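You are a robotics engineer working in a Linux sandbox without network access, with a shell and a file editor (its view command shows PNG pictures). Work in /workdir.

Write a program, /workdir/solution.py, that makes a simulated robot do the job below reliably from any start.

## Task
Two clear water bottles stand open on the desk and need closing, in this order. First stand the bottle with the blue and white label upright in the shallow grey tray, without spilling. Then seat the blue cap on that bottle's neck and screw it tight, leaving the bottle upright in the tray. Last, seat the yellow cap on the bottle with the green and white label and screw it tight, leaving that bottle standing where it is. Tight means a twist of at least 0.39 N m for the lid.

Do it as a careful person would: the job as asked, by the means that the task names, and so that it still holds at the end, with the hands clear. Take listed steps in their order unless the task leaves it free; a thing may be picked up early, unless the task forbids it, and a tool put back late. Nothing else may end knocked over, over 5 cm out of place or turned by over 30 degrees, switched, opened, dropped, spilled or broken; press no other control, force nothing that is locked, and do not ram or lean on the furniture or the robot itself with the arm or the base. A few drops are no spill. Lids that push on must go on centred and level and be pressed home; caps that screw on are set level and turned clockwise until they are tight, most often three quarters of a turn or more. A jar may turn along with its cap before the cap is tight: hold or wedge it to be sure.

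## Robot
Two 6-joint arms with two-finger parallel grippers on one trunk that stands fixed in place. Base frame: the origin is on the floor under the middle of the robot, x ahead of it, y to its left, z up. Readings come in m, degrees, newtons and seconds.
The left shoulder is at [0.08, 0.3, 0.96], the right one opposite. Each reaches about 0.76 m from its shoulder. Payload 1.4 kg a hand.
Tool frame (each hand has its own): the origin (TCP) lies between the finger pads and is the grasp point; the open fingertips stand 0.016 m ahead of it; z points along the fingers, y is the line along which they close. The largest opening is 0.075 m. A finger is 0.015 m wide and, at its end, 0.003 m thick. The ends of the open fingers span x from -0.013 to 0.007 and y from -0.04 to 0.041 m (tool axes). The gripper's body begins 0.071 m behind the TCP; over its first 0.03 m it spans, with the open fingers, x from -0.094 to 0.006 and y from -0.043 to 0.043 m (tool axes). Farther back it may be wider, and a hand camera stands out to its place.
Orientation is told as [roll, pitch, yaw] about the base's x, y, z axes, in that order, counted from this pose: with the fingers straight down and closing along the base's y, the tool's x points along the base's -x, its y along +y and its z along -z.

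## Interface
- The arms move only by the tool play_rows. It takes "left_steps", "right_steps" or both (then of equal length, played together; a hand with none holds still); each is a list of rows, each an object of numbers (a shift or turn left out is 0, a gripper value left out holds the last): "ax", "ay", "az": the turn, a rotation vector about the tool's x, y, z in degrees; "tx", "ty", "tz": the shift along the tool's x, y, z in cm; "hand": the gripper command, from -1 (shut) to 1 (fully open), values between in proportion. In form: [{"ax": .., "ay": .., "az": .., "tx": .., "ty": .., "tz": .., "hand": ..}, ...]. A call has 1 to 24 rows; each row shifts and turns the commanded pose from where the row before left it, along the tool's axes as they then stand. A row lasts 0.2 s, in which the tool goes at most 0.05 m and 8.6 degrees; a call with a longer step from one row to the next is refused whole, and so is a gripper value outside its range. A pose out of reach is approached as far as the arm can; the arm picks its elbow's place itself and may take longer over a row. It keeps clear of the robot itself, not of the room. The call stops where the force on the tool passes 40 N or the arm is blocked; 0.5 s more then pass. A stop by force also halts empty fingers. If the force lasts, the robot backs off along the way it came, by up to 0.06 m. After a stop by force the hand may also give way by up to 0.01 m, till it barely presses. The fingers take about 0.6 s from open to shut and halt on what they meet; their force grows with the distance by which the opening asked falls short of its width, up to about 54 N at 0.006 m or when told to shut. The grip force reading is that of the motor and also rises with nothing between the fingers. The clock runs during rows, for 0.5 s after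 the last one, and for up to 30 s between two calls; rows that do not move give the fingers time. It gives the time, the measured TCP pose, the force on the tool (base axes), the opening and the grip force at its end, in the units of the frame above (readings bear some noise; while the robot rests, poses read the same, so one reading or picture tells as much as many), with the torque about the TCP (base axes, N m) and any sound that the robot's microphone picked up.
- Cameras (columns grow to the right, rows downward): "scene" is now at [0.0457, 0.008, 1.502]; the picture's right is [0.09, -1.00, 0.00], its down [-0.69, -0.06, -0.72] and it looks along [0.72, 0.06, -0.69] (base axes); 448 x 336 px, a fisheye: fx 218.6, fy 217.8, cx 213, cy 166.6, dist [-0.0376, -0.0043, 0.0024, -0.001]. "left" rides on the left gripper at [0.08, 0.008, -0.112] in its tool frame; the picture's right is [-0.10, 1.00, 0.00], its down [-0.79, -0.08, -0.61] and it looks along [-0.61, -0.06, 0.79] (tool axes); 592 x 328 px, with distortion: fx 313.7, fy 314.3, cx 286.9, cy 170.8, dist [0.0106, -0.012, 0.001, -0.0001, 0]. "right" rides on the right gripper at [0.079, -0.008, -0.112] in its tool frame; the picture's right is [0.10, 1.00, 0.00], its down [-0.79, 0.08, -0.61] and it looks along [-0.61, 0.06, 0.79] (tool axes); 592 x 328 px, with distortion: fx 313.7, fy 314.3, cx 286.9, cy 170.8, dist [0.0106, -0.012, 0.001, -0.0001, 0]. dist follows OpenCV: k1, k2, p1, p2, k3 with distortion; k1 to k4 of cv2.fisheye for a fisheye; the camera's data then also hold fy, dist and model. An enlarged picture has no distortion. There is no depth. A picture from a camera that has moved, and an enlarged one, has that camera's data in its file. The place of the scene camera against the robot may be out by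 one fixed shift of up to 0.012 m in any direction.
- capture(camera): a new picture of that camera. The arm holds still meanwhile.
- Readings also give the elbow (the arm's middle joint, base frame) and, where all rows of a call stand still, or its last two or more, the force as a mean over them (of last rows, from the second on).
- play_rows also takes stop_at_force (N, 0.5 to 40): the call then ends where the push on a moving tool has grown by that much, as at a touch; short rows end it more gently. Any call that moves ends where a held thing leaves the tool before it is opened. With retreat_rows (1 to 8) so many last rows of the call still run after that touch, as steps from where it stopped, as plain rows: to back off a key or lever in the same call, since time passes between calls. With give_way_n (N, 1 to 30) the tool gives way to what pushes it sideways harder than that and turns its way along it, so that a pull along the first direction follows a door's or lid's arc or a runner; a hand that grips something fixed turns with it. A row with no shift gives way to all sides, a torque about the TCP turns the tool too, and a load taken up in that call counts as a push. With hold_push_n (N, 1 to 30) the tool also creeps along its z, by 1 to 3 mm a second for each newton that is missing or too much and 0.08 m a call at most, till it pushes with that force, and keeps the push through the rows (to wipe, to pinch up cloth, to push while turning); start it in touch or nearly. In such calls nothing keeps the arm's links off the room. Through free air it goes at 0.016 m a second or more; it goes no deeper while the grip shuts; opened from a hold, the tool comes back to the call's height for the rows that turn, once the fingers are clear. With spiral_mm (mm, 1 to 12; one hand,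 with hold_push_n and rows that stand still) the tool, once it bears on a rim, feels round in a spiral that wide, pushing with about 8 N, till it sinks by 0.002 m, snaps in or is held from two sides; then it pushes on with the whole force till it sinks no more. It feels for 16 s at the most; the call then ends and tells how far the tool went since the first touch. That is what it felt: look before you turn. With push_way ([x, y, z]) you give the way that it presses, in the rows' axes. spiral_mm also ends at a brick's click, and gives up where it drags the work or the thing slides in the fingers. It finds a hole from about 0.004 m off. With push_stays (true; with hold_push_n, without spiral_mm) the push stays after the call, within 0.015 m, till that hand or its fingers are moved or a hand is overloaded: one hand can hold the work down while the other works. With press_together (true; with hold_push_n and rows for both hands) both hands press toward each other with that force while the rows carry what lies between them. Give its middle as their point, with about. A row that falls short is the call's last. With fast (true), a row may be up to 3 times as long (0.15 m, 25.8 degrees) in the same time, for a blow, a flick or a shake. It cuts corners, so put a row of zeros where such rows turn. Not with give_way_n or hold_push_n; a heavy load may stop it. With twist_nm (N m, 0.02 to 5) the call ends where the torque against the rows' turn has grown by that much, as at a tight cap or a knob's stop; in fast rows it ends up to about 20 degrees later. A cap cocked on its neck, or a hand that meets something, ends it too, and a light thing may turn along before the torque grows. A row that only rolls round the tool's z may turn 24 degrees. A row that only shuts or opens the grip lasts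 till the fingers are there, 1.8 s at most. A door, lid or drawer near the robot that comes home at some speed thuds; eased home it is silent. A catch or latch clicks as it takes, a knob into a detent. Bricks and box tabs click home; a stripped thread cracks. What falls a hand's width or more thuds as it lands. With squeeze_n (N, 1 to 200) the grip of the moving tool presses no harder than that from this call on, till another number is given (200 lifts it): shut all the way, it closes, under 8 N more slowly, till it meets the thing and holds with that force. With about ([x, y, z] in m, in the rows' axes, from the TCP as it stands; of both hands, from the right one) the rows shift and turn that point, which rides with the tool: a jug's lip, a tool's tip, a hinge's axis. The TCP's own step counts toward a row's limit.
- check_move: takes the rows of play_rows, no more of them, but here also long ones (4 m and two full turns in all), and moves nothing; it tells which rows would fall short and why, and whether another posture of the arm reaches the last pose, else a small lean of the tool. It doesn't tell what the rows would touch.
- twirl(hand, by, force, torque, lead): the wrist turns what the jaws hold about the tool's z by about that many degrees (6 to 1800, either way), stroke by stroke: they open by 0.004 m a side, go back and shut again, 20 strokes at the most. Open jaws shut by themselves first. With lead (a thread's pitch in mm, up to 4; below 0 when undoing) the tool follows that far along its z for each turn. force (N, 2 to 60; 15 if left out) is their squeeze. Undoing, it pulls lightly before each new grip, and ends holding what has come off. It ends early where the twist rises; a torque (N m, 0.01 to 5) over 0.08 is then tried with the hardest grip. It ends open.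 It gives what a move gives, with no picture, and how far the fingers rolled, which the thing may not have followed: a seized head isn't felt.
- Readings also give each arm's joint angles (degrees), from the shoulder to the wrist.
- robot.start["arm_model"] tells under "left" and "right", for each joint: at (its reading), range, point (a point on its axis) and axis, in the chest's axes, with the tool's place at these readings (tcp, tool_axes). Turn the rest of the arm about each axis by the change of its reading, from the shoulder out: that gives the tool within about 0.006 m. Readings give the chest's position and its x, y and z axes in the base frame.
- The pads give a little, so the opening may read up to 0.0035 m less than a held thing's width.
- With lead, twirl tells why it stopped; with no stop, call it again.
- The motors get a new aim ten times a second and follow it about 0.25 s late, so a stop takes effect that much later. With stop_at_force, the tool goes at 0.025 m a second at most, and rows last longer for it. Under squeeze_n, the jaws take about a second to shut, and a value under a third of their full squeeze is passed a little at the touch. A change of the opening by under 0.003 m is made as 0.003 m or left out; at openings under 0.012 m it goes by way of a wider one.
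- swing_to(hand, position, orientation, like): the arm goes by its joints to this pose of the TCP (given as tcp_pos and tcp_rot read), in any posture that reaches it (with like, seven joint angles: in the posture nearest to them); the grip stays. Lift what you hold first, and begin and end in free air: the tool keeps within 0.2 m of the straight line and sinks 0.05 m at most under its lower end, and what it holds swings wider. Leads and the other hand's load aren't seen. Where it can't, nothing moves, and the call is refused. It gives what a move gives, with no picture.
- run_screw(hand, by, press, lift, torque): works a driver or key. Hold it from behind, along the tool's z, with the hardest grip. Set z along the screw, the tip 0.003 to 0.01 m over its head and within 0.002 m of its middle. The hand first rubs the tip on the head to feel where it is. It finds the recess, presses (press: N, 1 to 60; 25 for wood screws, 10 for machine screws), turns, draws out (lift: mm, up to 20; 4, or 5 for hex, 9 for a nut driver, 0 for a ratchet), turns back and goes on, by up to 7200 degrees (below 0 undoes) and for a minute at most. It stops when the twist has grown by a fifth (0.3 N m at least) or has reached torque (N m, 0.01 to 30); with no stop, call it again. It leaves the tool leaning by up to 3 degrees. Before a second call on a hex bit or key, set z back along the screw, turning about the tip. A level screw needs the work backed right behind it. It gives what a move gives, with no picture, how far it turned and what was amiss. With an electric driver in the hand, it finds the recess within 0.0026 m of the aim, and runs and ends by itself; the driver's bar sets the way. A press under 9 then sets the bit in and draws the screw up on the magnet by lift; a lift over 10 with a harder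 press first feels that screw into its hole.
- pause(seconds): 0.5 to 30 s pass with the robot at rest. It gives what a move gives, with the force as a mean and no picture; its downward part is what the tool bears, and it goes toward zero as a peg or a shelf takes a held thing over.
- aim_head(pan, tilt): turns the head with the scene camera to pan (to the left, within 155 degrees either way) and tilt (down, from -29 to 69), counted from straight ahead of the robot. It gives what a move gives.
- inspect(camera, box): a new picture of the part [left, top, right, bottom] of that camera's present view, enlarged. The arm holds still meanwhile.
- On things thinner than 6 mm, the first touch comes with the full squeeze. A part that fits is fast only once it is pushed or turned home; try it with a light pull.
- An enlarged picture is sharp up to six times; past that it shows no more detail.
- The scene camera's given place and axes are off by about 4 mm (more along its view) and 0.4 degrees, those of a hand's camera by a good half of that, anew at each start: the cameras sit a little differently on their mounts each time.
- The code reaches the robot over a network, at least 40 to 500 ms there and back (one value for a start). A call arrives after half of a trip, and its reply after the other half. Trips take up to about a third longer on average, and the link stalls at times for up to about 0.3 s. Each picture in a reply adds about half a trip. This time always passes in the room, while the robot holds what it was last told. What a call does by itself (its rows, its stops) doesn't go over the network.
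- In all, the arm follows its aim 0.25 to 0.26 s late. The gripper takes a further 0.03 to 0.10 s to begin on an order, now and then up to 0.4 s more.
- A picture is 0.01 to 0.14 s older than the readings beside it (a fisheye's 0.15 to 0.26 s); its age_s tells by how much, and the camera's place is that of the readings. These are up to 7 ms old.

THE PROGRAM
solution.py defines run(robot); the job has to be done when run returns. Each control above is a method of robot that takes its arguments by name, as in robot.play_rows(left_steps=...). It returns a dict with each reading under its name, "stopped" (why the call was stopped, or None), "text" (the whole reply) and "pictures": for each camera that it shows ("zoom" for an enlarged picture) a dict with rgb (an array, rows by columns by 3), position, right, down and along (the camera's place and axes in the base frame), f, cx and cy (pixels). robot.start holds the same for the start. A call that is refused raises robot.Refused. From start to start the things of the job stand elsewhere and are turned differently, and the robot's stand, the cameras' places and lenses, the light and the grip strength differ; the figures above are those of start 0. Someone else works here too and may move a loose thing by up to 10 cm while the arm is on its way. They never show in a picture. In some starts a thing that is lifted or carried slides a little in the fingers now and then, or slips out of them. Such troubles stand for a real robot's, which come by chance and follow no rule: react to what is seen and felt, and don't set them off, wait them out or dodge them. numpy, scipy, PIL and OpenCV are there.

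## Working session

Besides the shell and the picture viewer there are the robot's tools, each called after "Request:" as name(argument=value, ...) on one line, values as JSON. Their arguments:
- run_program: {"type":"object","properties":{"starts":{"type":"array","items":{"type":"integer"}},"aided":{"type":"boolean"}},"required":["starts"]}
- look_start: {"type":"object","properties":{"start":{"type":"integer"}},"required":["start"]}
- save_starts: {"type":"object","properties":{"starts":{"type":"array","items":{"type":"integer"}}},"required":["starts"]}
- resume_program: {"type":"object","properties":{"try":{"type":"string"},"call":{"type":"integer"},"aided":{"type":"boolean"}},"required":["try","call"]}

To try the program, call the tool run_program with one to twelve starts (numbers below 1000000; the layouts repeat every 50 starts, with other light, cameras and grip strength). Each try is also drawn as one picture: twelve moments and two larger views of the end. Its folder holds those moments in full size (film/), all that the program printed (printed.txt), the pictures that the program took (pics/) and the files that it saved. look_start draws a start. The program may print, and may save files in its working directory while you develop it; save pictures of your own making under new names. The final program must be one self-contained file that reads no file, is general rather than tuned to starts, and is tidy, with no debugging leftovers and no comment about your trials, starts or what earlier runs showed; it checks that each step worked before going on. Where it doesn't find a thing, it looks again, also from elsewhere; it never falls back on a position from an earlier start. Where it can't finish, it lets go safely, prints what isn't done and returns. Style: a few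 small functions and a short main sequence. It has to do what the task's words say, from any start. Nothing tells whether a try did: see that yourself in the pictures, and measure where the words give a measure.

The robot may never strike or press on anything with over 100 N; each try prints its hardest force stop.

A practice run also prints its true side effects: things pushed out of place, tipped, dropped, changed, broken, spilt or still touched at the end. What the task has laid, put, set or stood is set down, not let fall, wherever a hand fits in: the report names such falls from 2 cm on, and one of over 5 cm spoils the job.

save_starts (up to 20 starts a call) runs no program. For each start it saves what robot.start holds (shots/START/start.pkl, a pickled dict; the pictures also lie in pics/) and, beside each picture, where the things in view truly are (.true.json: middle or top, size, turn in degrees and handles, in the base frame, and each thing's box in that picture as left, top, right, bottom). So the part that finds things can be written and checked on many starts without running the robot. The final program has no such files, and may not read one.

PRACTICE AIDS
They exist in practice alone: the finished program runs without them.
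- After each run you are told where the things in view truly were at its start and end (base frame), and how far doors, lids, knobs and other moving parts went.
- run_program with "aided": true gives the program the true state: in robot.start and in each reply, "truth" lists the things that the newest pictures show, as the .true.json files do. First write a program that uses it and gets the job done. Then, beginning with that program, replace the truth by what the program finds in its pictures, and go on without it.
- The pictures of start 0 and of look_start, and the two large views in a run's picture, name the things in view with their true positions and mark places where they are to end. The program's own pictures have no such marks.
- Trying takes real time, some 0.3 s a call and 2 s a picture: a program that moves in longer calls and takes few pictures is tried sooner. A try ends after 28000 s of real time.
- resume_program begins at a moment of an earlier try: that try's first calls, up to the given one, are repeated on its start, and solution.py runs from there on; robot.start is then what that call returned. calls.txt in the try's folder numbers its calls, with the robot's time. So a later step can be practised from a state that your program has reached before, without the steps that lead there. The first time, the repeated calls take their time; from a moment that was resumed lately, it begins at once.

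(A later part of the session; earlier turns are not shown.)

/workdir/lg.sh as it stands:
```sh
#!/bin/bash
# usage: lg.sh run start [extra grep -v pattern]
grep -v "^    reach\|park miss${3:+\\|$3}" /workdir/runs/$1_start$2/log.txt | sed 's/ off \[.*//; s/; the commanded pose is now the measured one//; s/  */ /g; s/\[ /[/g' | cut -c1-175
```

Request:
run_program(starts=[204,113,250,103,105,157,108,112,114,120,128,229])

```text
start 204: the program ran to its end; ended at 509 s after 342 calls; force stops 0; side effects: none; picture: runs/043_start204/film.png
truly, at the start (base frame, m): water bottle middle [0.633, 0.148, 0.866], turned 75.0 degrees; grey battery tray top [0.48, -0.11, 0.763], turned 0.0 degrees; water bottle middle [0.505, 0.327, 0.866], turned -41.0 degrees; grey battery tray middle [0.48, -0.11, 0.766], turned 0.0 degrees; lid middle [0.58, -0.19, 0.766], turned -90.0 degrees; lid middle [0.58, 0.28, 0.766], turned -90.0 degrees; soldering iron middle [0.761, -0.155, 0.799], turned -90.0 degrees; top desk drawer middle [0.585, -0.519, 0.618], slid to 0.0 (shut 0.0, open 0.36); empty white reel middle [0.635, -0.595, 0.772], turned -70.0 degrees; soldering iron rest middle [0.76, -0.14, 0.783], turned -90.0 degrees; green practice board middle [0.695, -0.035, 0.774], turned -90.0 degrees; steel board holder middle [0.695, -0.035, 0.767], turned -90.0 degrees
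truly, at the end (base frame, m): water bottle middle [0.488, -0.122, 0.87], turned -49.0 degrees; grey battery tray top [0.478, -0.117, 0.763], turned -2.0 degrees; water bottle middle [0.503, 0.326, 0.866], turned -50.0 degrees; lid middle [0.503, 0.326, 0.97], turned -146.0 degrees; lid middle [0.488, -0.122, 0.974], turned -53.0 degrees; grey battery tray middle [0.478, -0.117, 0.766], turned -2.0 degrees
truly, parts that move: top desk drawer slides from 0 (shut) to 360 (open) mm: 0 at the start, 0 to 0 on the way, 0 at the end; test button slides from 0 (shut) to 2 (open) mm: -0 at the start, -0 to -0 on the way, -0 at the end; first bay contact spring slides from 0 (shut) to 2 (open) mm: -0 at the start, -0 to -0 on the way, -0 at the end; second bay contact spring slides from 0 (shut) to 2 (open) mm: -0 at the start, -0 to -0 on the way, -0 at the end; servo dial turns from 0 (shut) to 180 (open) degrees: 0 at the start, 0 to 0 on the way, 0 at the end; yellow propeller turns from 0 (shut) to 360 (open) degrees: -0 at the start, -0 to -0 on the way, -0 at the end; spray head slides from 0 (shut) to 5 (open) mm: -0 at the start, -0 to -0 on the way, -0 at the end; tester contact spring slides from 0 (shut) to 2 (open) mm: -0 at the start, -0 to -0 on the way, -0 at the end
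all done

start 113: the program ran to its end; ended at 510 s after 337 calls; force stops 0; side effects: none; picture: runs/043_start113/film.png
truly, at the start (base frame, m): water bottle middle [0.512, -0.049, 0.866], turned 171.0 degrees; grey battery tray top [0.38, -0.21, 0.763], turned 0.0 degrees; water bottle middle [0.355, 0.204, 0.866], turned -16.0 degrees; lid middle [0.48, -0.29, 0.766], turned -90.0 degrees; grey battery tray middle [0.38, -0.21, 0.766], turned 0.0 degrees; lid middle [0.48, 0.18, 0.766], turned -90.0 degrees; board power switch middle [0.641, 0.357, 0.782], slid to 0.0 (shut 0.0, open 0.012); servo dial middle [0.652, 0.27, 0.79], turned to 0.0 degrees (shut 0.0, open 180.0); soldering iron middle [0.661, -0.255, 0.799], turned -90.0 degrees; green practice board middle [0.595, -0.135, 0.774], turned -90.0 degrees; transistor bag middle [0.607, 0.45, 0.765]; steel board holder middle [0.595, -0.135, 0.767], turned -90.0 degrees; yellow bell button middle [0.652, 0.223, 0.779], slid to -0.0 (shut 0.0, open 0.002); soldering iron rest middle [0.66, -0.24, 0.783], turned -90.0 degrees; experiment board middle [0.7, 0.26, 0.78], turned -87.0 degrees; blue nine volt battery middle [0.747, 0.361, 0.801], turned -87.0 degrees
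truly, at the end (base frame, m): water bottle middle [0.385, -0.221, 0.87], turned 69.0 degrees; water bottle middle [0.351, 0.21, 0.866], turned -14.0 degrees; lid middle [0.351, 0.21, 0.97], turned 101.0 degrees; lid middle [0.385, -0.221, 0.974], turned -60.0 degrees; grey battery tray middle [0.383, -0.216, 0.766], turned -1.0 degrees; transistor bag middle [0.607, 0.45, 0.765]; board power switch middle [0.641, 0.357, 0.782], slid to 0.0 (shut 0.0, open 0.012); motor switch middle [0.643, 0.319, 0.782], slid to 0.0 (shut 0.0, open 0.012); servo dial middle [0.652, 0.27, 0.79], turned to 0.0 degrees (shut 0.0, open 180.0); soldering iron middle [0.661, -0.255, 0.799], turned -90.0 degrees
truly, parts that move: board power switch slides from 0 (shut) to 12 (open) mm: 0 at the start, 0 to 0 on the way, 0 at the end; servo dial turns from 0 (shut) to 180 (open) degrees: 0 at the start, 0 to 0 on the way, 0 at the end; yellow bell button slides from 0 (shut) to 2 (open) mm: -0 at the start, -0 to -0 on the way, -0 at the end; kitchen scale tare button slides from 0 (shut) to 2 (open) mm: -0 at the start, -0 to -0 on the way, -0 at the end; top desk drawer slides from 0 (shut) to 360 (open) mm: 0 at the start, 0 to 0 on the way, 0 at the end; motor switch slides from 0 (shut) to 12 (open) mm: 0 at the start, 0 to 0 on the way, 0 at the end; test button slides from 0 (shut) to 2 (open) mm: -0 at the start, -0 to -0 on the way, -0 at the end; tester contact spring slides from 0 (shut) to 2 (open) mm: -0 at the start, -0 to -0 on the way, -0 at the end
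all done

start 250: the program ran to its end; ended at 932 s after 500 calls; force stops 3, the hardest at 40 N; side effects: none; picture: runs/043_start250/film.png
truly, at the start (base frame, m): water bottle middle [0.607, 0.088, 0.866], turned -7.0 degrees; grey battery tray top [0.53, -0.16, 0.763], turned 0.0 degrees; water bottle middle [0.53, 0.276, 0.866], turned -46.0 degrees; grey battery tray middle [0.53, -0.16, 0.766], turned 0.0 degrees; lid middle [0.63, -0.24, 0.766], turned -90.0 degrees; green practice board middle [0.745, -0.085, 0.774], turned -90.0 degrees; steel board holder middle [0.745, -0.085, 0.767], turned -90.0 degrees; soldering iron middle [0.811, -0.205, 0.799], turned -90.0 degrees; soldering iron rest middle [0.81, -0.19, 0.783], turned -90.0 degrees; top desk drawer middle [0.635, -0.569, 0.618], slid to 0.0 (shut 0.0, open 0.36)
truly, at the end (base frame, m): water bottle middle [0.524, -0.187, 0.87], turned -93.0 degrees; grey battery tray top [0.517, -0.182, 0.763], turned 2.0 degrees; water bottle middle [0.526, 0.278, 0.866], turned -48.0 degrees; lid middle [0.526, 0.278, 0.97], turned -26.0 degrees; lid middle [0.524, -0.187, 0.974], turned -29.0 degrees; grey battery tray middle [0.517, -0.182, 0.766], turned 2.0 degrees
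truly, parts that move: top desk drawer slides from 0 (shut) to 360 (open) mm: 0 at the start, 0 to 0 on the way, 0 at the end; test button slides from 0 (shut) to 2 (open) mm: -0 at the start, -0 to -0 on the way, -0 at the end; first bay contact spring slides from 0 (shut) to 2 (open) mm: -0 at the start, -0 to -0 on the way, -0 at the end; second bay contact spring slides from 0 (shut) to 2 (open) mm: -0 at the start, -0 to -0 on the way, -0 at the end; yellow bell button slides from 0 (shut) to 2 (open) mm: -0 at the start, -0 to -0 on the way, -0 at the end; servo dial turns from 0 (shut) to 180 (open) degrees: 0 at the start, 0 to 0 on the way, 0 at the end; motor switch slides from 0 (shut) to 12 (open) mm: 0 at the start, 0 to 0 on the way, 0 at the end; yellow propeller turns from 0 (shut) to 360 (open) degrees: -0 at the start, -0 to -0 on the way, -0 at the end
trouble: the blue bottle slid in the fingers
trouble: the left arm was stopped in row 5 (left hand): the arm was blocked
trouble: the right arm was stopped in row 1 (right hand): the force on the tool passed its limit at 40 N (the readings are from after the stop)
trouble: the right arm fell short
trouble: the right arm was stopped in row 1 (right hand): the force on the tool passed its limit at 40 N (the readings are from after the stop)
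trouble: the right arm was stopped in row 3 (right hand): the force on the tool passed its limit at 40 N (the readings are from after the stop)
all done

start 103: the program ran to its end; ended at 424 s after 300 calls; force stops 0; side effects: none; picture: runs/043_start103/film.png
truly, at the start (base frame, m): water bottle middle [0.575, 0.022, 0.866], turned -130.0 degrees; grey battery tray top [0.48, -0.16, 0.763], turned 0.0 degrees; water bottle middle [0.453, 0.296, 0.866], turned 95.0 degrees; grey battery tray middle [0.48, -0.16, 0.766], turned 0.0 degrees; lid middle [0.58, -0.24, 0.766], turned -90.0 degrees; lid middle [0.58, 0.23, 0.766], turned -90.0 degrees; soldering iron middle [0.761, -0.205, 0.799], turned -90.0 degrees; green practice board middle [0.695, -0.085, 0.774], turned -90.0 degrees; steel board holder middle [0.695, -0.085, 0.767], turned -90.0 degrees; soldering iron rest middle [0.76, -0.19, 0.783], turned -90.0 degrees; top desk drawer middle [0.585, -0.569, 0.618], slid to 0.0 (shut 0.0, open 0.36); empty white reel middle [0.635, -0.645, 0.772], turned -70.0 degrees
truly, at the end (base frame, m): water bottle middle [0.478, -0.168, 0.87], turned -154.0 degrees; water bottle middle [0.449, 0.302, 0.866], turned 106.0 degrees; lid middle [0.449, 0.302, 0.97], turned -21.0 degrees; lid middle [0.478, -0.168, 0.974], turned -32.0 degrees; grey battery tray middle [0.479, -0.163, 0.766], turned -1.0 degrees
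truly, parts that move: top desk drawer slides from 0 (shut) to 360 (open) mm: 0 at the start, 0 to 0 on the way, 0 at the end; test button slides from 0 (shut) to 2 (open) mm: -0 at the start, -0 to -0 on the way, -0 at the end; servo dial turns from 0 (shut) to 180 (open) degrees: 0 at the start, 0 to 0 on the way, 0 at the end; yellow propeller turns from 0 (shut) to 360 (open) degrees: -0 at the start, -0 to -0 on the way, -0 at the end; second bay contact spring slides from 0 (shut) to 2 (open) mm: -0 at the start, -0 to -0 on the way, -0 at the end; first bay contact spring slides from 0 (shut) to 2 (open) mm: -0 at the start, -0 to -0 on the way, -0 at the end; tester contact spring slides from 0 (shut) to 2 (open) mm: -0 at the start, -0 to -0 on the way, -0 at the end; yellow bell button slides from 0 (shut) to 2 (open) mm: -0 at the start, -0 to -0 on the way, -0 at the end
all done

start 105: the program ran to its end; ended at 476 s after 325 calls; force stops 0; side effects: none; picture: runs/043_start105/film.png
truly, at the start (base frame, m): water bottle middle [0.519, 0.035, 0.866], turned 66.0 degrees; grey battery tray top [0.43, -0.16, 0.763], turned 0.0 degrees; water bottle middle [0.422, 0.062, 0.866], turned 104.0 degrees; lid middle [0.53, -0.24, 0.766], turned -90.0 degrees; grey battery tray middle [0.43, -0.16, 0.766], turned 0.0 degrees; lid middle [0.53, 0.23, 0.766], turned -90.0 degrees; yellow bell button middle [0.702, 0.273, 0.779], slid to -0.0 (shut 0.0, open 0.002); soldering iron middle [0.711, -0.205, 0.799], turned -90.0 degrees; green practice board middle [0.645, -0.085, 0.774], turned -90.0 degrees; steel board holder middle [0.645, -0.085, 0.767], turned -90.0 degrees; soldering iron rest middle [0.71, -0.19, 0.783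], turned -90.0 degrees; test button middle [0.676, 0.088, 0.78], slid to -0.0 (shut 0.0, open 0.002); experiment board middle [0.75, 0.31, 0.78], turned -87.0 degrees; yellow battery tester middle [0.695, 0.105, 0.774], turned -94.0 degrees; top desk drawer middle [0.535, -0.569, 0.618], slid to 0.0 (shut 0.0, open 0.36); kitchen scale tare button middle [0.674, -0.575, 0.779], slid to -0.0 (shut 0.0, open 0.002)
truly, at the end (base frame, m): water bottle middle [0.439, -0.168, 0.87], turned 31.0 degrees; grey battery tray top [0.432, -0.163, 0.763], turned -1.0 degrees; water bottle middle [0.423, 0.066, 0.866], turned 102.0 degrees; lid middle [0.439, -0.168, 0.974], turned -63.0 degrees; lid middle [0.423, 0.066, 0.97], turned -10.0 degrees; grey battery tray middle [0.432, -0.163, 0.766], turned -1.0 degrees
truly, parts that move: yellow bell button slides from 0 (shut) to 2 (open) mm: -0 at the start, -0 to -0 on the way, -0 at the end; test button slides from 0 (shut) to 2 (open) mm: -0 at the start, -0 to -0 on the way, -0 at the end; top desk drawer slides from 0 (shut) to 360 (open) mm: 0 at the start, 0 to 0 on the way, 0 at the end; kitchen scale tare button slides from 0 (shut) to 2 (open) mm: -0 at the start, -0 to -0 on the way, -0 at the end; servo dial turns from 0 (shut) to 180 (open) degrees: 0 at the start, 0 to 0 on the way, 0 at the end; yellow propeller turns from 0 (shut) to 360 (open) degrees: -0 at the start, -0 to -0 on the way, -0 at the end; second bay contact spring slides from 0 (shut) to 2 (open) mm: -0 at the start, -0 to -0 on the way, -0 at the end; first bay contact spring slides from 0 (shut) to 2 (open) mm: -0 at the start, -0 to -0 on the way, -0 at the end
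all done

start 157: the program ran to its end; ended at 619 s after 370 calls; force stops 0; side effects: none; picture: runs/043_start157/film.png
truly, at the start (base frame, m): water bottle middle [0.505, 0.068, 0.866], turned 39.0 degrees; grey battery tray top [0.43, -0.11, 0.763], turned 0.0 degrees; water bottle middle [0.457, 0.325, 0.866], turned -19.0 degrees; lid middle [0.53, -0.19, 0.766], turned -90.0 degrees; grey battery tray middle [0.43, -0.11, 0.766], turned 0.0 degrees; lid middle [0.53, 0.28, 0.766], turned -90.0 degrees; soldering iron middle [0.711, -0.155, 0.799], turned -90.0 degrees; empty white reel middle [0.585, -0.595, 0.772], turned -70.0 degrees; soldering iron rest middle [0.71, -0.14, 0.783], turned -90.0 degrees; top desk drawer middle [0.535, -0.519, 0.618], slid to 0.0 (shut 0.0, open 0.36); green practice board middle [0.645, -0.035, 0.774], turned -90.0 degrees; steel board holder middle [0.645, -0.035, 0.767], turned -90.0 degrees; test button middle [0.676, 0.138, 0.78], slid to -0.0 (shut 0.0, open 0.002); kitchen scale middle [0.76, -0.47, 0.769], turned -90.0 degrees; yellow battery tester middle [0.695, 0.155, 0.774], turned -94.0 degrees; soldering iron lead middle [0.823, -0.284, 0.766]
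truly, at the end (base frame, m): water bottle middle [0.435, -0.112, 0.87], turned 25.0 degrees; grey battery tray top [0.431, -0.107, 0.763], turned 0.0 degrees; water bottle middle [0.446, 0.334, 0.866], turned -12.0 degrees; lid middle [0.446, 0.334, 0.97], turned 53.0 degrees; lid middle [0.435, -0.112, 0.974], turned -47.0 degrees; grey battery tray middle [0.431, -0.107, 0.766], turned 0.0 degrees
truly, parts that move: top desk drawer slides from 0 (shut) to 360 (open) mm: 0 at the start, 0 to 0 on the way, 0 at the end; test button slides from 0 (shut) to 2 (open) mm: -0 at the start, -0 to -0 on the way, -0 at the end; servo dial turns from 0 (shut) to 180 (open) degrees: 0 at the start, 0 to 0 on the way, 0 at the end; motor switch slides from 0 (shut) to 12 (open) mm: 0 at the start, 0 to 0 on the way, 0 at the end; yellow propeller turns from 0 (shut) to 360 (open) degrees: -0 at the start, -0 to -0 on the way, -0 at the end; second bay contact spring slides from 0 (shut) to 2 (open) mm: -0 at the start, -0 to -0 on the way, -0 at the end; first bay contact spring slides from 0 (shut) to 2 (open) mm: -0 at the start, -0 to -0 on the way, -0 at the end; tester contact spring slides from 0 (shut) to 2 (open) mm: -0 at the start, -0 to -0 on the way, -0 at the end
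trouble: the blue bottle slid in the fingers
trouble: the blue bottle slid in the fingers
all done

start 108: the program ran to its end; ended at 527 s after 350 calls; force stops 0; side effects: none; picture: runs/043_start108/film.png
truly, at the start (base frame, m): water bottle middle [0.535, -0.001, 0.866], turned -100.0 degrees; grey battery tray top [0.43, -0.11, 0.763], turned 0.0 degrees; water bottle middle [0.428, 0.276, 0.866], turned -39.0 degrees; lid middle [0.53, -0.19, 0.766], turned -90.0 degrees; grey battery tray middle [0.43, -0.11, 0.766], turned 0.0 degrees; lid middle [0.53, 0.28, 0.766], turned -90.0 degrees; soldering iron middle [0.711, -0.155, 0.799], turned -90.0 degrees; empty white reel middle [0.585, -0.595, 0.772], turned -70.0 degrees; soldering iron rest middle [0.71, -0.14, 0.783], turned -90.0 degrees; top desk drawer middle [0.535, -0.519, 0.618], slid to 0.0 (shut 0.0, open 0.36); green practice board middle [0.645, -0.035, 0.774], turned -90.0 degrees; steel board holder middle [0.645, -0.035, 0.767], turned -90.0 degrees; kitchen scale middle [0.76, -0.47, 0.769], turned -90.0 degrees; yellow battery tester middle [0.695, 0.155, 0.774], turned -94.0 degrees; soldering iron lead middle [0.823, -0.284, 0.766]
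truly, at the end (base frame, m): water bottle middle [0.439, -0.117, 0.87], turned -111.0 degrees; water bottle middle [0.423, 0.284, 0.866], turned -43.0 degrees; lid middle [0.423, 0.284, 0.97], turned -45.0 degrees; lid middle [0.439, -0.117, 0.974], turned -68.0 degrees; grey battery tray middle [0.432, -0.117, 0.766], turned -2.0 degrees
truly, parts that move: top desk drawer slides from 0 (shut) to 360 (open) mm: 0 at the start, 0 to 0 on the way, 0 at the end; second bay contact spring slides from 0 (shut) to 2 (open) mm: -0 at the start, -0 to -0 on the way, -0 at the end; first bay contact spring slides from 0 (shut) to 2 (open) mm: -0 at the start, -0 to -0 on the way, -0 at the end; test button slides from 0 (shut) to 2 (open) mm: -0 at the start, -0 to -0 on the way, -0 at the end; yellow bell button slides from 0 (shut) to 2 (open) mm: -0 at the start, -0 to -0 on the way, -0 at the end; tester contact spring slides from 0 (shut) to 2 (open) mm: -0 at the start, -0 to -0 on the way, -0 at the end; yellow propeller turns from 0 (shut) to 360 (open) degrees: -0 at the start, -0 to -0 on the way, -0 at the end; servo dial turns from 0 (shut) to 180 (open) degrees: 0 at the start, 0 to 0 on the way, 0 at the end
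trouble: the right arm was stopped in row 5 (right hand): the held thing left the tool
all done

start 112: the program ran to its end; ended at 449 s after 316 calls; force stops 0; side effects: none; picture: runs/043_start112/film.png
truly, at the start (base frame, m): water bottle middle [0.53, 0.104, 0.866], turned 22.0 degrees; grey battery tray top [0.43, -0.16, 0.763], turned 0.0 degrees; water bottle middle [0.41, 0.178, 0.866], turned 123.0 degrees; lid middle [0.53, -0.24, 0.766], turned -90.0 degrees; grey battery tray middle [0.43, -0.16, 0.766], turned 0.0 degrees; lid middle [0.53, 0.23, 0.766], turned -90.0 degrees; yellow bell button middle [0.702, 0.273, 0.779], slid to -0.0 (shut 0.0, open 0.002); soldering iron middle [0.711, -0.205, 0.799], turned -90.0 degrees; green practice board middle [0.645, -0.085, 0.774], turned -90.0 degrees; steel board holder middle [0.645, -0.085, 0.767], turned -90.0 degrees; soldering iron rest middle [0.71, -0.19, 0.783], turned -90.0 degrees; test button middle [0.676, 0.088, 0.78], slid to -0.0 (shut 0.0, open 0.002); experiment board middle [0.75, 0.31, 0.78], turned -87.0 degrees; yellow battery tester middle [0.695, 0.105, 0.774], turned -94.0 degrees; top desk drawer middle [0.535, -0.569, 0.618], slid to 0.0 (shut 0.0, open 0.36); kitchen scale tare button middle [0.674, -0.575, 0.779], slid to -0.0 (shut 0.0, open 0.002)
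truly, at the end (base frame, m): water bottle middle [0.442, -0.165, 0.87], turned -7.0 degrees; grey battery tray top [0.435, -0.163, 0.763], turned -1.0 degrees; water bottle middle [0.401, 0.178, 0.866], turned 131.0 degrees; lid middle [0.401, 0.178, 0.97], turned 69.0 degrees; lid middle [0.442, -0.165, 0.974], turned -62.0 degrees; grey battery tray middle [0.435, -0.163, 0.766], turned -1.0 degrees
truly, parts that move: yellow bell button slides from 0 (shut) to 2 (open) mm: -0 at the start, -0 to -0 on the way, -0 at the end; test button slides from 0 (shut) to 2 (open) mm: -0 at the start, -0 to -0 on the way, -0 at the end; top desk drawer slides from 0 (shut) to 360 (open) mm: 0 at the start, 0 to 0 on the way, 0 at the end; kitchen scale tare button slides from 0 (shut) to 2 (open) mm: -0 at the start, -0 to -0 on the way, -0 at the end; tester contact spring slides from 0 (shut) to 2 (open) mm: -0 at the start, -0 to -0 on the way, -0 at the end; yellow propeller turns from 0 (shut) to 360 (open) degrees: -0 at the start, -0 to -0 on the way, -0 at the end; servo dial turns from 0 (shut) to 180 (open) degrees: 0 at the start, 0 to 0 on the way, 0 at the end; motor switch slides from 0 (shut) to 12 (open) mm: 0 at the start, 0 to 0 on the way, 0 at the end
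all done

start 114: the program ran to its end; ended at 484 s after 282 calls; force stops 0; side effects: none; picture: runs/043_start114/film.png
truly, at the start (base frame, m): water bottle middle [0.459, 0.002, 0.866], turned 50.0 degrees; grey battery tray top [0.43, -0.11, 0.763], turned 0.0 degrees; water bottle middle [0.377, 0.14, 0.866], turned 104.0 degrees; lid middle [0.53, 0.28, 0.766], turned -90.0 degrees; lid middle [0.53, -0.19, 0.766], turned -90.0 degrees; grey battery tray middle [0.43, -0.11, 0.766], turned 0.0 degrees; test button middle [0.676, 0.138, 0.78], slid to -0.0 (shut 0.0, open 0.002); soldering iron middle [0.711, -0.155, 0.799], turned -90.0 degrees; yellow battery tester middle [0.695, 0.155, 0.774], turned -94.0 degrees; empty white reel middle [0.585, -0.595, 0.772], turned -70.0 degrees; soldering iron rest middle [0.71, -0.14, 0.783], turned -90.0 degrees; top desk drawer middle [0.535, -0.519, 0.618], slid to 0.0 (shut 0.0, open 0.36); experiment board middle [0.75, 0.36, 0.78], turned -87.0 degrees; green practice board middle [0.645, -0.035, 0.774], turned -90.0 degrees; transistor bag middle [0.657, 0.55, 0.765]; steel board holder middle [0.645, -0.035, 0.767], turned -90.0 degrees
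truly, at the end (base frame, m): water bottle middle [0.44, -0.115, 0.87], turned 26.0 degrees; grey battery tray top [0.433, -0.11, 0.763], turned 0.0 degrees; water bottle middle [0.369, 0.148, 0.866], turned 110.0 degrees; lid middle [0.369, 0.148, 0.97], turned -3.0 degrees; lid middle [0.44, -0.115, 0.974], turned -39.0 degrees; grey battery tray middle [0.433, -0.11, 0.766], turned 0.0 degrees
truly, parts that move: test button slides from 0 (shut) to 2 (open) mm: -0 at the start, -0 to -0 on the way, -0 at the end; top desk drawer slides from 0 (shut) to 360 (open) mm: 0 at the start, 0 to 0 on the way, 0 at the end; tester contact spring slides from 0 (shut) to 2 (open) mm: -0 at the start, -0 to -0 on the way, -0 at the end; yellow bell button slides from 0 (shut) to 2 (open) mm: -0 at the start, -0 to -0 on the way, -0 at the end; servo dial turns from 0 (shut) to 180 (open) degrees: 0 at the start, 0 to 0 on the way, 0 at the end; second bay contact spring slides from 0 (shut) to 2 (open) mm: -0 at the start, -0 to -0 on the way, -0 at the end; first bay contact spring slides from 0 (shut) to 2 (open) mm: -0 at the start, -0 to -0 on the way, -0 at the end; motor switch slides from 0 (shut) to 12 (open) mm: 0 at the start, 0 to 0 on the way, 0 at the end
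all done

start 120: the program ran to its end; ended at 578 s after 310 calls; force stops 0; side effects: none; picture: runs/043_start120/film.png
truly, at the start (base frame, m): water bottle middle [0.606, -0.034, 0.866], turned 142.0 degrees; grey battery tray top [0.48, -0.21, 0.763], turned 0.0 degrees; water bottle middle [0.5, 0.018, 0.866], turned -45.0 degrees; grey battery tray middle [0.48, -0.21, 0.766], turned 0.0 degrees; lid middle [0.58, -0.29, 0.766], turned -90.0 degrees; lid middle [0.58, 0.18, 0.766], turned -90.0 degrees; green practice board middle [0.695, -0.135, 0.774], turned -90.0 degrees; steel board holder middle [0.695, -0.135, 0.767], turned -90.0 degrees; transistor bag middle [0.707, 0.45, 0.765]; soldering iron middle [0.761, -0.255, 0.799], turned -90.0 degrees; yellow bell button middle [0.752, 0.223, 0.779], slid to -0.0 (shut 0.0, open 0.002); soldering iron rest middle [0.76, -0.24, 0.783], turned -90.0 degrees; experiment board middle [0.8, 0.26, 0.78], turned -87.0 degrees; yellow battery tester middle [0.745, 0.055, 0.774], turned -94.0 degrees
truly, at the end (base frame, m): water bottle middle [0.49, -0.213, 0.87], turned 114.0 degrees; grey battery tray top [0.483, -0.21, 0.763], turned 0.0 degrees; water bottle middle [0.502, 0.024, 0.866], turned -45.0 degrees; lid middle [0.49, -0.213, 0.974], turned -25.0 degrees; grey battery tray middle [0.483, -0.21, 0.766], turned 0.0 degrees; lid middle [0.502, 0.024, 0.97], turned 6.0 degrees
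truly, parts that move: yellow bell button slides from 0 (shut) to 2 (open) mm: -0 at the start, -0 to -0 on the way, -0 at the end; yellow propeller turns from 0 (shut) to 360 (open) degrees: -0 at the start, -0 to -0 on the way, -0 at the end; servo dial turns from 0 (shut) to 180 (open) degrees: 0 at the start, 0 to 0 on the way, 0 at the end; tester contact spring slides from 0 (shut) to 2 (open) mm: -0 at the start, -0 to -0 on the way, -0 at the end; second bay contact spring slides from 0 (shut) to 2 (open) mm: -0 at the start, -0 to -0 on the way, -0 at the end; top desk drawer slides from 0 (shut) to 360 (open) mm: 0 at the start, 0 to 0 on the way, 0 at the end; kitchen scale tare button slides from 0 (shut) to 2 (open) mm: -0 at the start, -0 to -0 on the way, -0 at the end; test button slides from 0 (shut) to 2 (open) mm: -0 at the start, -0 to -0 on the way, -0 at the end
all done

start 128: the program ran to its end; ended at 482 s after 296 calls; force stops 0; side effects: none; picture: runs/043_start128/film.png
truly, at the start (base frame, m): water bottle middle [0.585, 0.027, 0.866], turned 62.0 degrees; grey battery tray top [0.48, -0.11, 0.763], turned 0.0 degrees; water bottle middle [0.469, 0.058, 0.866], turned 48.0 degrees; lid middle [0.58, 0.28, 0.766], turned -90.0 degrees; grey battery tray middle [0.48, -0.11, 0.766], turned 0.0 degrees; test button middle [0.726, 0.138, 0.78], slid to -0.0 (shut 0.0, open 0.002); soldering iron middle [0.761, -0.155, 0.799], turned -90.0 degrees; top desk drawer middle [0.585, -0.519, 0.618], slid to 0.0 (shut 0.0, open 0.36); empty white reel middle [0.635, -0.595, 0.772], turned -70.0 degrees; yellow battery tester middle [0.745, 0.155, 0.774], turned -94.0 degrees; soldering iron rest middle [0.76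, -0.14, 0.783], turned -90.0 degrees; transistor bag middle [0.707, 0.55, 0.765]; green practice board middle [0.695, -0.035, 0.774], turned -90.0 degrees; steel board holder middle [0.695, -0.035, 0.767], turned -90.0 degrees; experiment board middle [0.8, 0.36, 0.78], turned -87.0 degrees
truly, at the end (base frame, m): water bottle middle [0.487, -0.107, 0.87], turned 35.0 degrees; grey battery tray top [0.481, -0.108, 0.763], turned 0.0 degrees; water bottle middle [0.47, 0.061, 0.866], turned 47.0 degrees; lid middle [0.487, -0.107, 0.974], turned 1.0 degrees; lid middle [0.47, 0.061, 0.97], turned -17.0 degrees; grey battery tray middle [0.481, -0.108, 0.766], turned 0.0 degrees
truly, parts that move: test button slides from 0 (shut) to 2 (open) mm: -0 at the start, -0 to -0 on the way, -0 at the end; top desk drawer slides from 0 (shut) to 360 (open) mm: 0 at the start, 0 to 0 on the way, 0 at the end; yellow propeller turns from 0 (shut) to 360 (open) degrees: -0 at the start, -0 to -0 on the way, -0 at the end; yellow bell button slides from 0 (shut) to 2 (open) mm: -0 at the start, -0 to -0 on the way, -0 at the end; first bay contact spring slides from 0 (shut) to 2 (open) mm: -0 at the start, -0 to -0 on the way, -0 at the end; second bay contact spring slides from 0 (shut) to 2 (open) mm: -0 at the start, -0 to -0 on the way, -0 at the end; tester contact spring slides from 0 (shut) to 2 (open) mm: -0 at the start, -0 to -0 on the way, -0 at the end; servo dial turns from 0 (shut) to 180 (open) degrees: 0 at the start, 0 to 0 on the way, 0 at the end
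all done

start 229: the program ran to its end; ended at 441 s after 307 calls; force stops 0; side effects: none; picture: runs/043_start229/film.png
truly, at the start (base frame, m): water bottle middle [0.555, 0.016, 0.866], turned 179.0 degrees; grey battery tray top [0.38, -0.16, 0.763], turned 0.0 degrees; water bottle middle [0.465, 0.113, 0.866], turned 132.0 degrees; lid middle [0.48, -0.24, 0.766], turned -90.0 degrees; lid middle [0.48, 0.23, 0.766], turned -90.0 degrees; grey battery tray middle [0.38, -0.16, 0.766], turned 0.0 degrees; servo dial middle [0.652, 0.32, 0.79], turned to 0.0 degrees (shut 0.0, open 180.0); motor switch middle [0.643, 0.369, 0.782], slid to 0.0 (shut 0.0, open 0.012); yellow bell button middle [0.652, 0.273, 0.779], slid to -0.0 (shut 0.0, open 0.002); soldering iron middle [0.661, -0.205, 0.799], turned -90.0 degrees; soldering iron rest middle [0.66, -0.19, 0.783], turned -90.0 degrees; green practice board middle [0.595, -0.085, 0.774], turned -90.0 degrees; transistor bag middle [0.607, 0.5, 0.765]; steel board holder middle [0.595, -0.085, 0.767], turned -90.0 degrees; experiment board middle [0.7, 0.31, 0.78], turned -87.0 degrees; yellow battery tester middle [0.645, 0.105, 0.774], turned -94.0 degrees
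truly, at the end (base frame, m): water bottle middle [0.383, -0.165, 0.87], turned 170.0 degrees; water bottle middle [0.463, 0.118, 0.866], turned 130.0 degrees; lid middle [0.383, -0.165, 0.974], turned -54.0 degrees; lid middle [0.463, 0.118, 0.97], turned 59.0 degrees; grey battery tray middle [0.384, -0.16, 0.766], turned 0.0 degrees; motor switch middle [0.643, 0.369, 0.782], slid to 0.0 (shut 0.0, open 0.012); servo dial middle [0.652, 0.32, 0.79], turned to 0.0 degrees (shut 0.0, open 180.0); soldering iron middle [0.661, -0.205, 0.799], turned -90.0 degrees; transistor bag middle [0.607, 0.5, 0.765]; yellow bell button middle [0.652, 0.273, 0.779], slid to -0.0 (shut 0.0, open 0.002)
truly, parts that move: servo dial turns from 0 (shut) to 180 (open) degrees: 0 at the start, 0 to 0 on the way, 0 at the end; motor switch slides from 0 (shut) to 12 (open) mm: 0 at the start, 0 to 0 on the way, 0 at the end; yellow bell button slides from 0 (shut) to 2 (open) mm: -0 at the start, -0 to -0 on the way, -0 at the end; kitchen scale tare button slides from 0 (shut) to 2 (open) mm: -0 at the start, -0 to -0 on the way, -0 at the end; top desk drawer slides from 0 (shut) to 360 (open) mm: 0 at the start, 0 to 0 on the way, 0 at the end; board power switch slides from 0 (shut) to 12 (open) mm: 0 at the start, 0 to 0 on the way, 0 at the end; tester contact spring slides from 0 (shut) to 2 (open) mm: -0 at the start, -0 to -0 on the way, -0 at the end; yellow propeller turns from 0 (shut) to 360 (open) degrees: -0 at the start, -0 to -0 on the way, -0 at the end
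all done
```

```bash
cd /workdir && ./lg.sh 043 250 "stops so far" | cut -c1-260 | head -150
```

```text
mount [-3.4 -1. 3.7] [0.61]
mount [-2.1 0.9 1.7] [0.53]
 route left 8 [476.7 476.7 510.5]
 route right 8 [492.1 471.4 471.4]
 find blue [609.2 92.8 849.5] [0.7 -0.3] [0.44 0.58 0.22 0.74 0.58]
 find cap blue [634.6 -238.8 766.2] [0.77 0.89 0.72]
 find green [531.1 283.2 849.5] [0.8 -0.2] [0.27 0.5 0.29 0.63 0.34]
 find cap yellow [634.9 237.6 766.2] [0.58 0.64 0.56]
 find tray 0 [534.3 -158.6 760. ] [1. 0.002 0. ] [0.94 0.89 0.84 0.94]
 placed [74.9 251.4 0. ]
carry plan 0.0458 left 45.0 (75, 0.1) [0. 0. 0.]
 route left 27 [195.7 45.9 59.8]
 see label [21] [-11.2 -13.8 14.7] [-5. 3.] [0.66 0.73 0.66 0.73 0.17 0.28] tool [-24.8 -7.1 81.8]
 see label [23] [-1.9 1.6 1.5] [0.1 0.5] [0.71 0.82 0.71 0.82 0.39 0.32] tool [-4.7 3.1 55.3]
 width 0.0635 miss [-0.5 -0.1 -0.2]
 slide -3.5 0.12 miss [-2.9 1.2 -10.6] 0.064
 route left 28 [60.1 52.4 181.3]
TROUBLE the blue bottle slid in the fingers
 find blue [600.8 97.4 849.5] [0.7 -0.3] [0.43 0.54 0.25 0.75 0.62]
 find cap blue [634.6 -238.8 766.2] [0.77 0.88 0.72]
 find green [531. 283.2 849.5] [0.8 -0.2] [0.27 0.51 0.29 0.64 0.33]
 find cap yellow [634.9 237.6 766.2] [0.57 0.64 0.56]
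 find tray 0 [534.3 -158.6 760. ] [1. 0.002 0. ] [0.94 0.89 0.84 0.94]
 placed [66.6 256. 0. ]
carry plan 0.0458 left 45.0 (75, 0.1) [0. -0. 0.]
 route left 27 [195.7 45.4 59.8]
 see label [54] [-12.1 -14.8 12.9] [-3.9 3.4] [0.65 0.7 0.65 0.7 0.26 0.25] tool [-24.6 -8.1 80.5]
 see label [56] [-2.4 1.1 1.6] [0.7 0.4] [0.66 0.82 0.66 0.82 0.56 0.19] tool [-3.9 2.2 54.3]
 width 0.0635 miss [0. -0.4 0.5]
 slide -1.5 0.66 miss [-0.8 -1. 0.9] 0.0635
 slide -1.5 0.7 miss [1.4 0.6 2.3] 0.0635
 slide -2.0 0.75 miss [2.2 1.7 6.6] 0.0635
 slide -2.0 0.7 miss [1.6 0.6 3.9] 0.0635
 slide -2.0 0.66 miss [2.2 -0.9 6.9] 0.0635
 slide -1.5 0.64 miss [0.2 -1.1 3.2] 0.0635
 slide -1.5 0.59 miss [-1.3 -1.2 0.8] 0.0635
 slide -1.0 0.55 miss [-0.8 1.6 -2.8] 0.0635
 over: tray [-8.2 -16.1 0. ] [0.17 0.8 0.05 -0.02] bottle [-6.1 -6.7 -0.6] [6.9 -0.1] [0.16 0.31 0.59 0.55 0.67]
 slide -1.0 0.53 miss [-1. 1.9 -4. ] 0.0635
 slide -1.5 0.57 miss [-1.6 1.5 -0.3] 0.0635
 slide -2.0 0.65 miss [1. -0.5 7.9] 0.0635
 route right 3 [278.1 276.9 276.9]
 route left 39 [57.4 51.9 180.5]
TROUBLE the left arm was stopped in row 5 (left hand): the arm was blocked
 find blue [544.8 -53.9 849.5] [0.7 -0.3] [0.32 0.57 0.21 0.76 0.48]
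 find cap blue [634.6 -238.8 766.2] [0.76 0.89 0.72]
 find green [531. 283.1 849.5] [0.9 -0.2] [0.27 0.5 0.3 0.64 0.32]
 find cap yellow [634.9 237.6 766.2] [0.57 0.65 0.56]
 find tray 0 [525.9 -184.6 760. ] [1. -0.02 0. ] [0.94 0.87 0.84 0.94]
 placed [18.9 130.7 0. ]
carry plan 0.0466 right 45.0 (75, 0.1) [0. 0. 0.]
 route right 23 [324.6 59.8 59.8]
 see label [103] [-11.7 -6.9 7.3] [-2.9 -0.2] [0.41 0.66 0.41 0.66 0.57 0.25] tool [-21.3 9.1 89.4]
 see label [105] [0.3 3. 1.8] [-0.6 -1.9] [0.56 0.72 0.56 0.72 0.56 0.32] tool [-7. 0. 58.2]
 width 0.0635 miss [-0.2 0.2 -1. ]
 slide 0.0 0.57 miss [-0.4 0.3 0.3] 0.0635
 slide 2.5 0.48 miss [-0.4 0.7 -0.2] 0.0634
 slide 3.0 0.46 miss [-0.1 0.9 -0.7] 0.0634
 slide 3.0 0.47 miss [0.9 0.7 0.9] 0.0634
 slide 3.0 0.51 miss [0.5 -0.4 -1.6] 0.0634
 over: tray [0.3 0.1 0. ] [0.35 0.88 0.84 0.45] bottle [-1.5 3.8 0.3] [-0.5 -0.9] [0.29 0.28 0.31 0.76 0.5 ]
 over: tray [0.2 0.1 0. ] [0.45 0.88 0.84 0.55] bottle [-1.1 3.9 0.5] [-0.5 -0.4] [0.29 0.27 0.27 0.76 0.5 ]
 route right 19 [58.9 55.3 210.8]
 find blue [531.7 -187.7 849.5] [1. -0.6] [0.25 0.54 0.26 0.74 0.5 ]
 find cap blue [564.3 -189.9 766.2] [0.3 0.11 0.1 ]
 find cap blue [786.5 502.3 766.2] [0.11 0.22 0.09]
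 find cap blue [568.4 -222.7 766.2] [0.1 0.11 0.23]
 find green [531.1 283.2 849.5] [0.8 -0.2] [0.27 0.5 0.3 0.63 0.34]
 find cap yellow [634.9 237.6 766.2] [0.58 0.64 0.56]
 find tray 0 [525.9 -184.7 760. ] [1. -0.021 0. ] [0.22 0.87 0.84 0.65]
 placed [5.9 -3.1 0. ]
 find blue [531.7 -187.7 849.5] [1. -0.6] [0.26 0.54 0.26 0.74 0.5 ]
 find cap blue [564.3 -189.9 766.2] [0.3 0.11 0.11]
 find cap blue [568.4 -222.7 766.2] [0.1 0.11 0.23]
 find cap blue [771.5 500.4 766.2] [0.26 0.08 0.03]
 find green [531. 283.2 849.5] [0.8 -0.2] [0.27 0.51 0.29 0.64 0.32]
 find cap yellow [634.9 237.6 766.2] [0.58 0.64 0.56]
close plan 0.0427 0 0 (90, 0.13)
pick plan right 0.016 -115 -30
 route right 34 [239.1 60.1 60.1]
 see cap [154] [0.4 -3.4 9.2] [8.7 2.5] [0.74 0.81 0.77] tool [0.6 4.4 61.8]
 route left 3 [194.4 194.4 195.7]
 route right 43 [32.1 32.1 238.7]
TROUBLE the right arm was stopped in row 1 (right hand): the force on the tool passed its limit at 40 N (the readings are from after the stop)
 find blue [531.7 -187.7 849.5] [1. -0.6] [0.25 0.54 0.27 0.73 0.51]
 find cap blue [564.3 -189.9 766.2] [0.3 0.11 0.11]
 find cap blue [785.6 502. 766.2] [0.1 0.21 0.1 ]
 find cap blue [565.6 -217.5 766.2] [0.17 0.21 0.18]
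 find green [531.1 283.2 849.5] [0.8 -0.2] [0.27 0.5 0.29 0.63 0.34]
 find cap yellow [634.9 237.6 766.2] [0.58 0.64 0.56]
close plan 0.0391 10 -5 (85, 0.12)
 find cap blue [564.3 -189.9 766.2] [0.3 0.11 0.11]
 find cap blue [785.6 502.3 766.2] [0.12 0.2 0.09]
 find cap blue [568.4 -222.7 766.2] [0.1 0.11 0.23]
 route left 9 [195.7 192.9 192.9]
 see bottle [176] [18. -13.7 22.5] [-6. 1.2] [0.11 0.26 0.32 0.57 0.35] tool [-214.4 89.3 199.2]
 find cap blue [627.2 -221.9 766.2] [0.74 0.9 0.6 ]
 route left 9 [193.7 193.7 196.4]
pick plan right 0.0032 -115 -30
 route right 33 [239.1 44. 44. ]
 see cap [186] [14.2 -12.7 8.1] [8.9 3.2] [0.74 0.81 0.77] tool [-3.2 21.1 61. ]
 route left 3 [197.2 195.7 195.7]
 route right 42 [12.2 12.2 245. ]
TROUBLE the right arm fell short
 route right 31 [68.6 68.6 245. ]
TROUBLE the right arm was stopped in row 1 (right hand): the force on the tool passed its limit at 40 N (the readings are from after the stop)
 find blue [532.2 -187.1 849.5] [0.9 -0.8] [0.24 0.57 0.26 0.73 0.5 ]
 find cap blue [564.4 -189.9 766.2] [0.31 0.11 0.09]
 find cap blue [785.6 502.2 766.2] [0.11 0.2 0.08]
 find cap blue [415.5 283.2 766.2] [0.01 0.24 0.31]
 find green [531. 283.2 849.5] [0.8 -0.2] [0.27 0.5 0.3 0.64 0.33]
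 find cap yellow [634.9 237.6 766.2] [0.58 0.64 0.56]
close plan 0.0401 0 -10 (85, 0.12)
 find cap blue [564.3 -189.9 766.2] [0.31 0.12 0.09]
 find cap blue [785.6 502.3 766.2] [0.12 0.2 0.09]
 find cap blue [415.4 283. 766.2] [0. 0.25 0.31]
 route left 9 [195.7 192.9 192.9]
 see bottle [209] [16.4 -14.5 24.3] [-6.5 1.1] [0.11 0.25 0.31 0.58 0.34] tool [-212.7 88.2 197.3]
 find cap blue [632.4 -217.4 766.2] [0.76 0.9 0.57]
 route left 9 [191.3 191.3 193.9]
pick plan right -0.0008 -115 -30
 route right 34 [239.8 45.2 45.2]
 see cap [219] [18.5 -14.8 9.4] [8.3 -1.3] [0.71 0.81 0.77] tool [-2.3 25.9 56. ]
 see cap [225] [-2. -1. 0.7] [-3.8 3.5] [0.75 0.82 0.82] tool [17.8 40.8 17.7]
 route left 3 [196.6 195.7 195.7]
 route right 43 [0.1 0.1 242. ]
TROUBLE the right arm was stopped in row 3 (right hand): the force on the tool passed its limit at 40 N (the readings are from after the stop)
 find blue [527.3 -179.5 849.5] [0.8 -0.7] [0.25 0.6 0.26 0.74 0.52]
 find cap blue [559.6 -176.5 766.2] [0.12 0.27 0.18]
 find cap blue [785.6 502.3 766.2] [0.11 0.19 0.09]
 find cap blue [561.3 -210.6 766.2] [0.09 0.2 0.37]
 find green [531. 283.2 849.5] [0.8 -0.2] [0.27 0.5 0.3 0.64 0.33]
 find cap yellow [634.9 237.6 766.2] [0.58 0.64 0.56]
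close plan 0.0287 -20 -20 (80, 0.11)
 find cap blue [559.6 -176.4 766.2] [0.12 0.27 0.19]
 find cap blue [785.6 501.6 766.2] [0.08 0.21 0.09]
 find cap blue [561.3 -210.6 766.2] [0.09 0.2 0.37]
 route left 9 [195.7 192.9 192.9]
 see bottle [253] [17.5 -14.6 23. ] [-6. 1.] [0.11 0.27 0.31 0.59 0.35] tool [-213.1 89.4 199.7]
 find cap blue [637.6 -222.1 766.2] [0.77 0.9 0.65]
 route left 9 [193.3 193.3 196.1]
pick plan right 0.0073 45 35
 route right 29 [240.4 16.2 16.2]
 see cap [263] [11. -7.8 9. ] [-3.3 -1.7] [0.7 0.8 0.46] tool [-2.3 -12.7 65.7]
 see cap [266] [-0.7 -0.4 0.4] [-0.3 -0.3] [0.72 0.81 0.51] tool [1.5 0.5 36.2]
 touch [-0.9 0.4 -0.8] [0.9 -0.4 -6.2]
 see cap at hand [275] [0.6 -0.2 0.4] [-0.6 0.8] [0.7 0.66 0.23] tool [0. -1.6 11.8]
 route right 24 [21.9 21.9 48.9]
 route left 30 [195.7 59.3 59.8]
 see label [283] [-18.1 -8.5 31.5] [-5.1 2.9] [0.61 0.67 0.61 0.67 0.36 0.38] tool [-45.2 -19.6 91.9]
```

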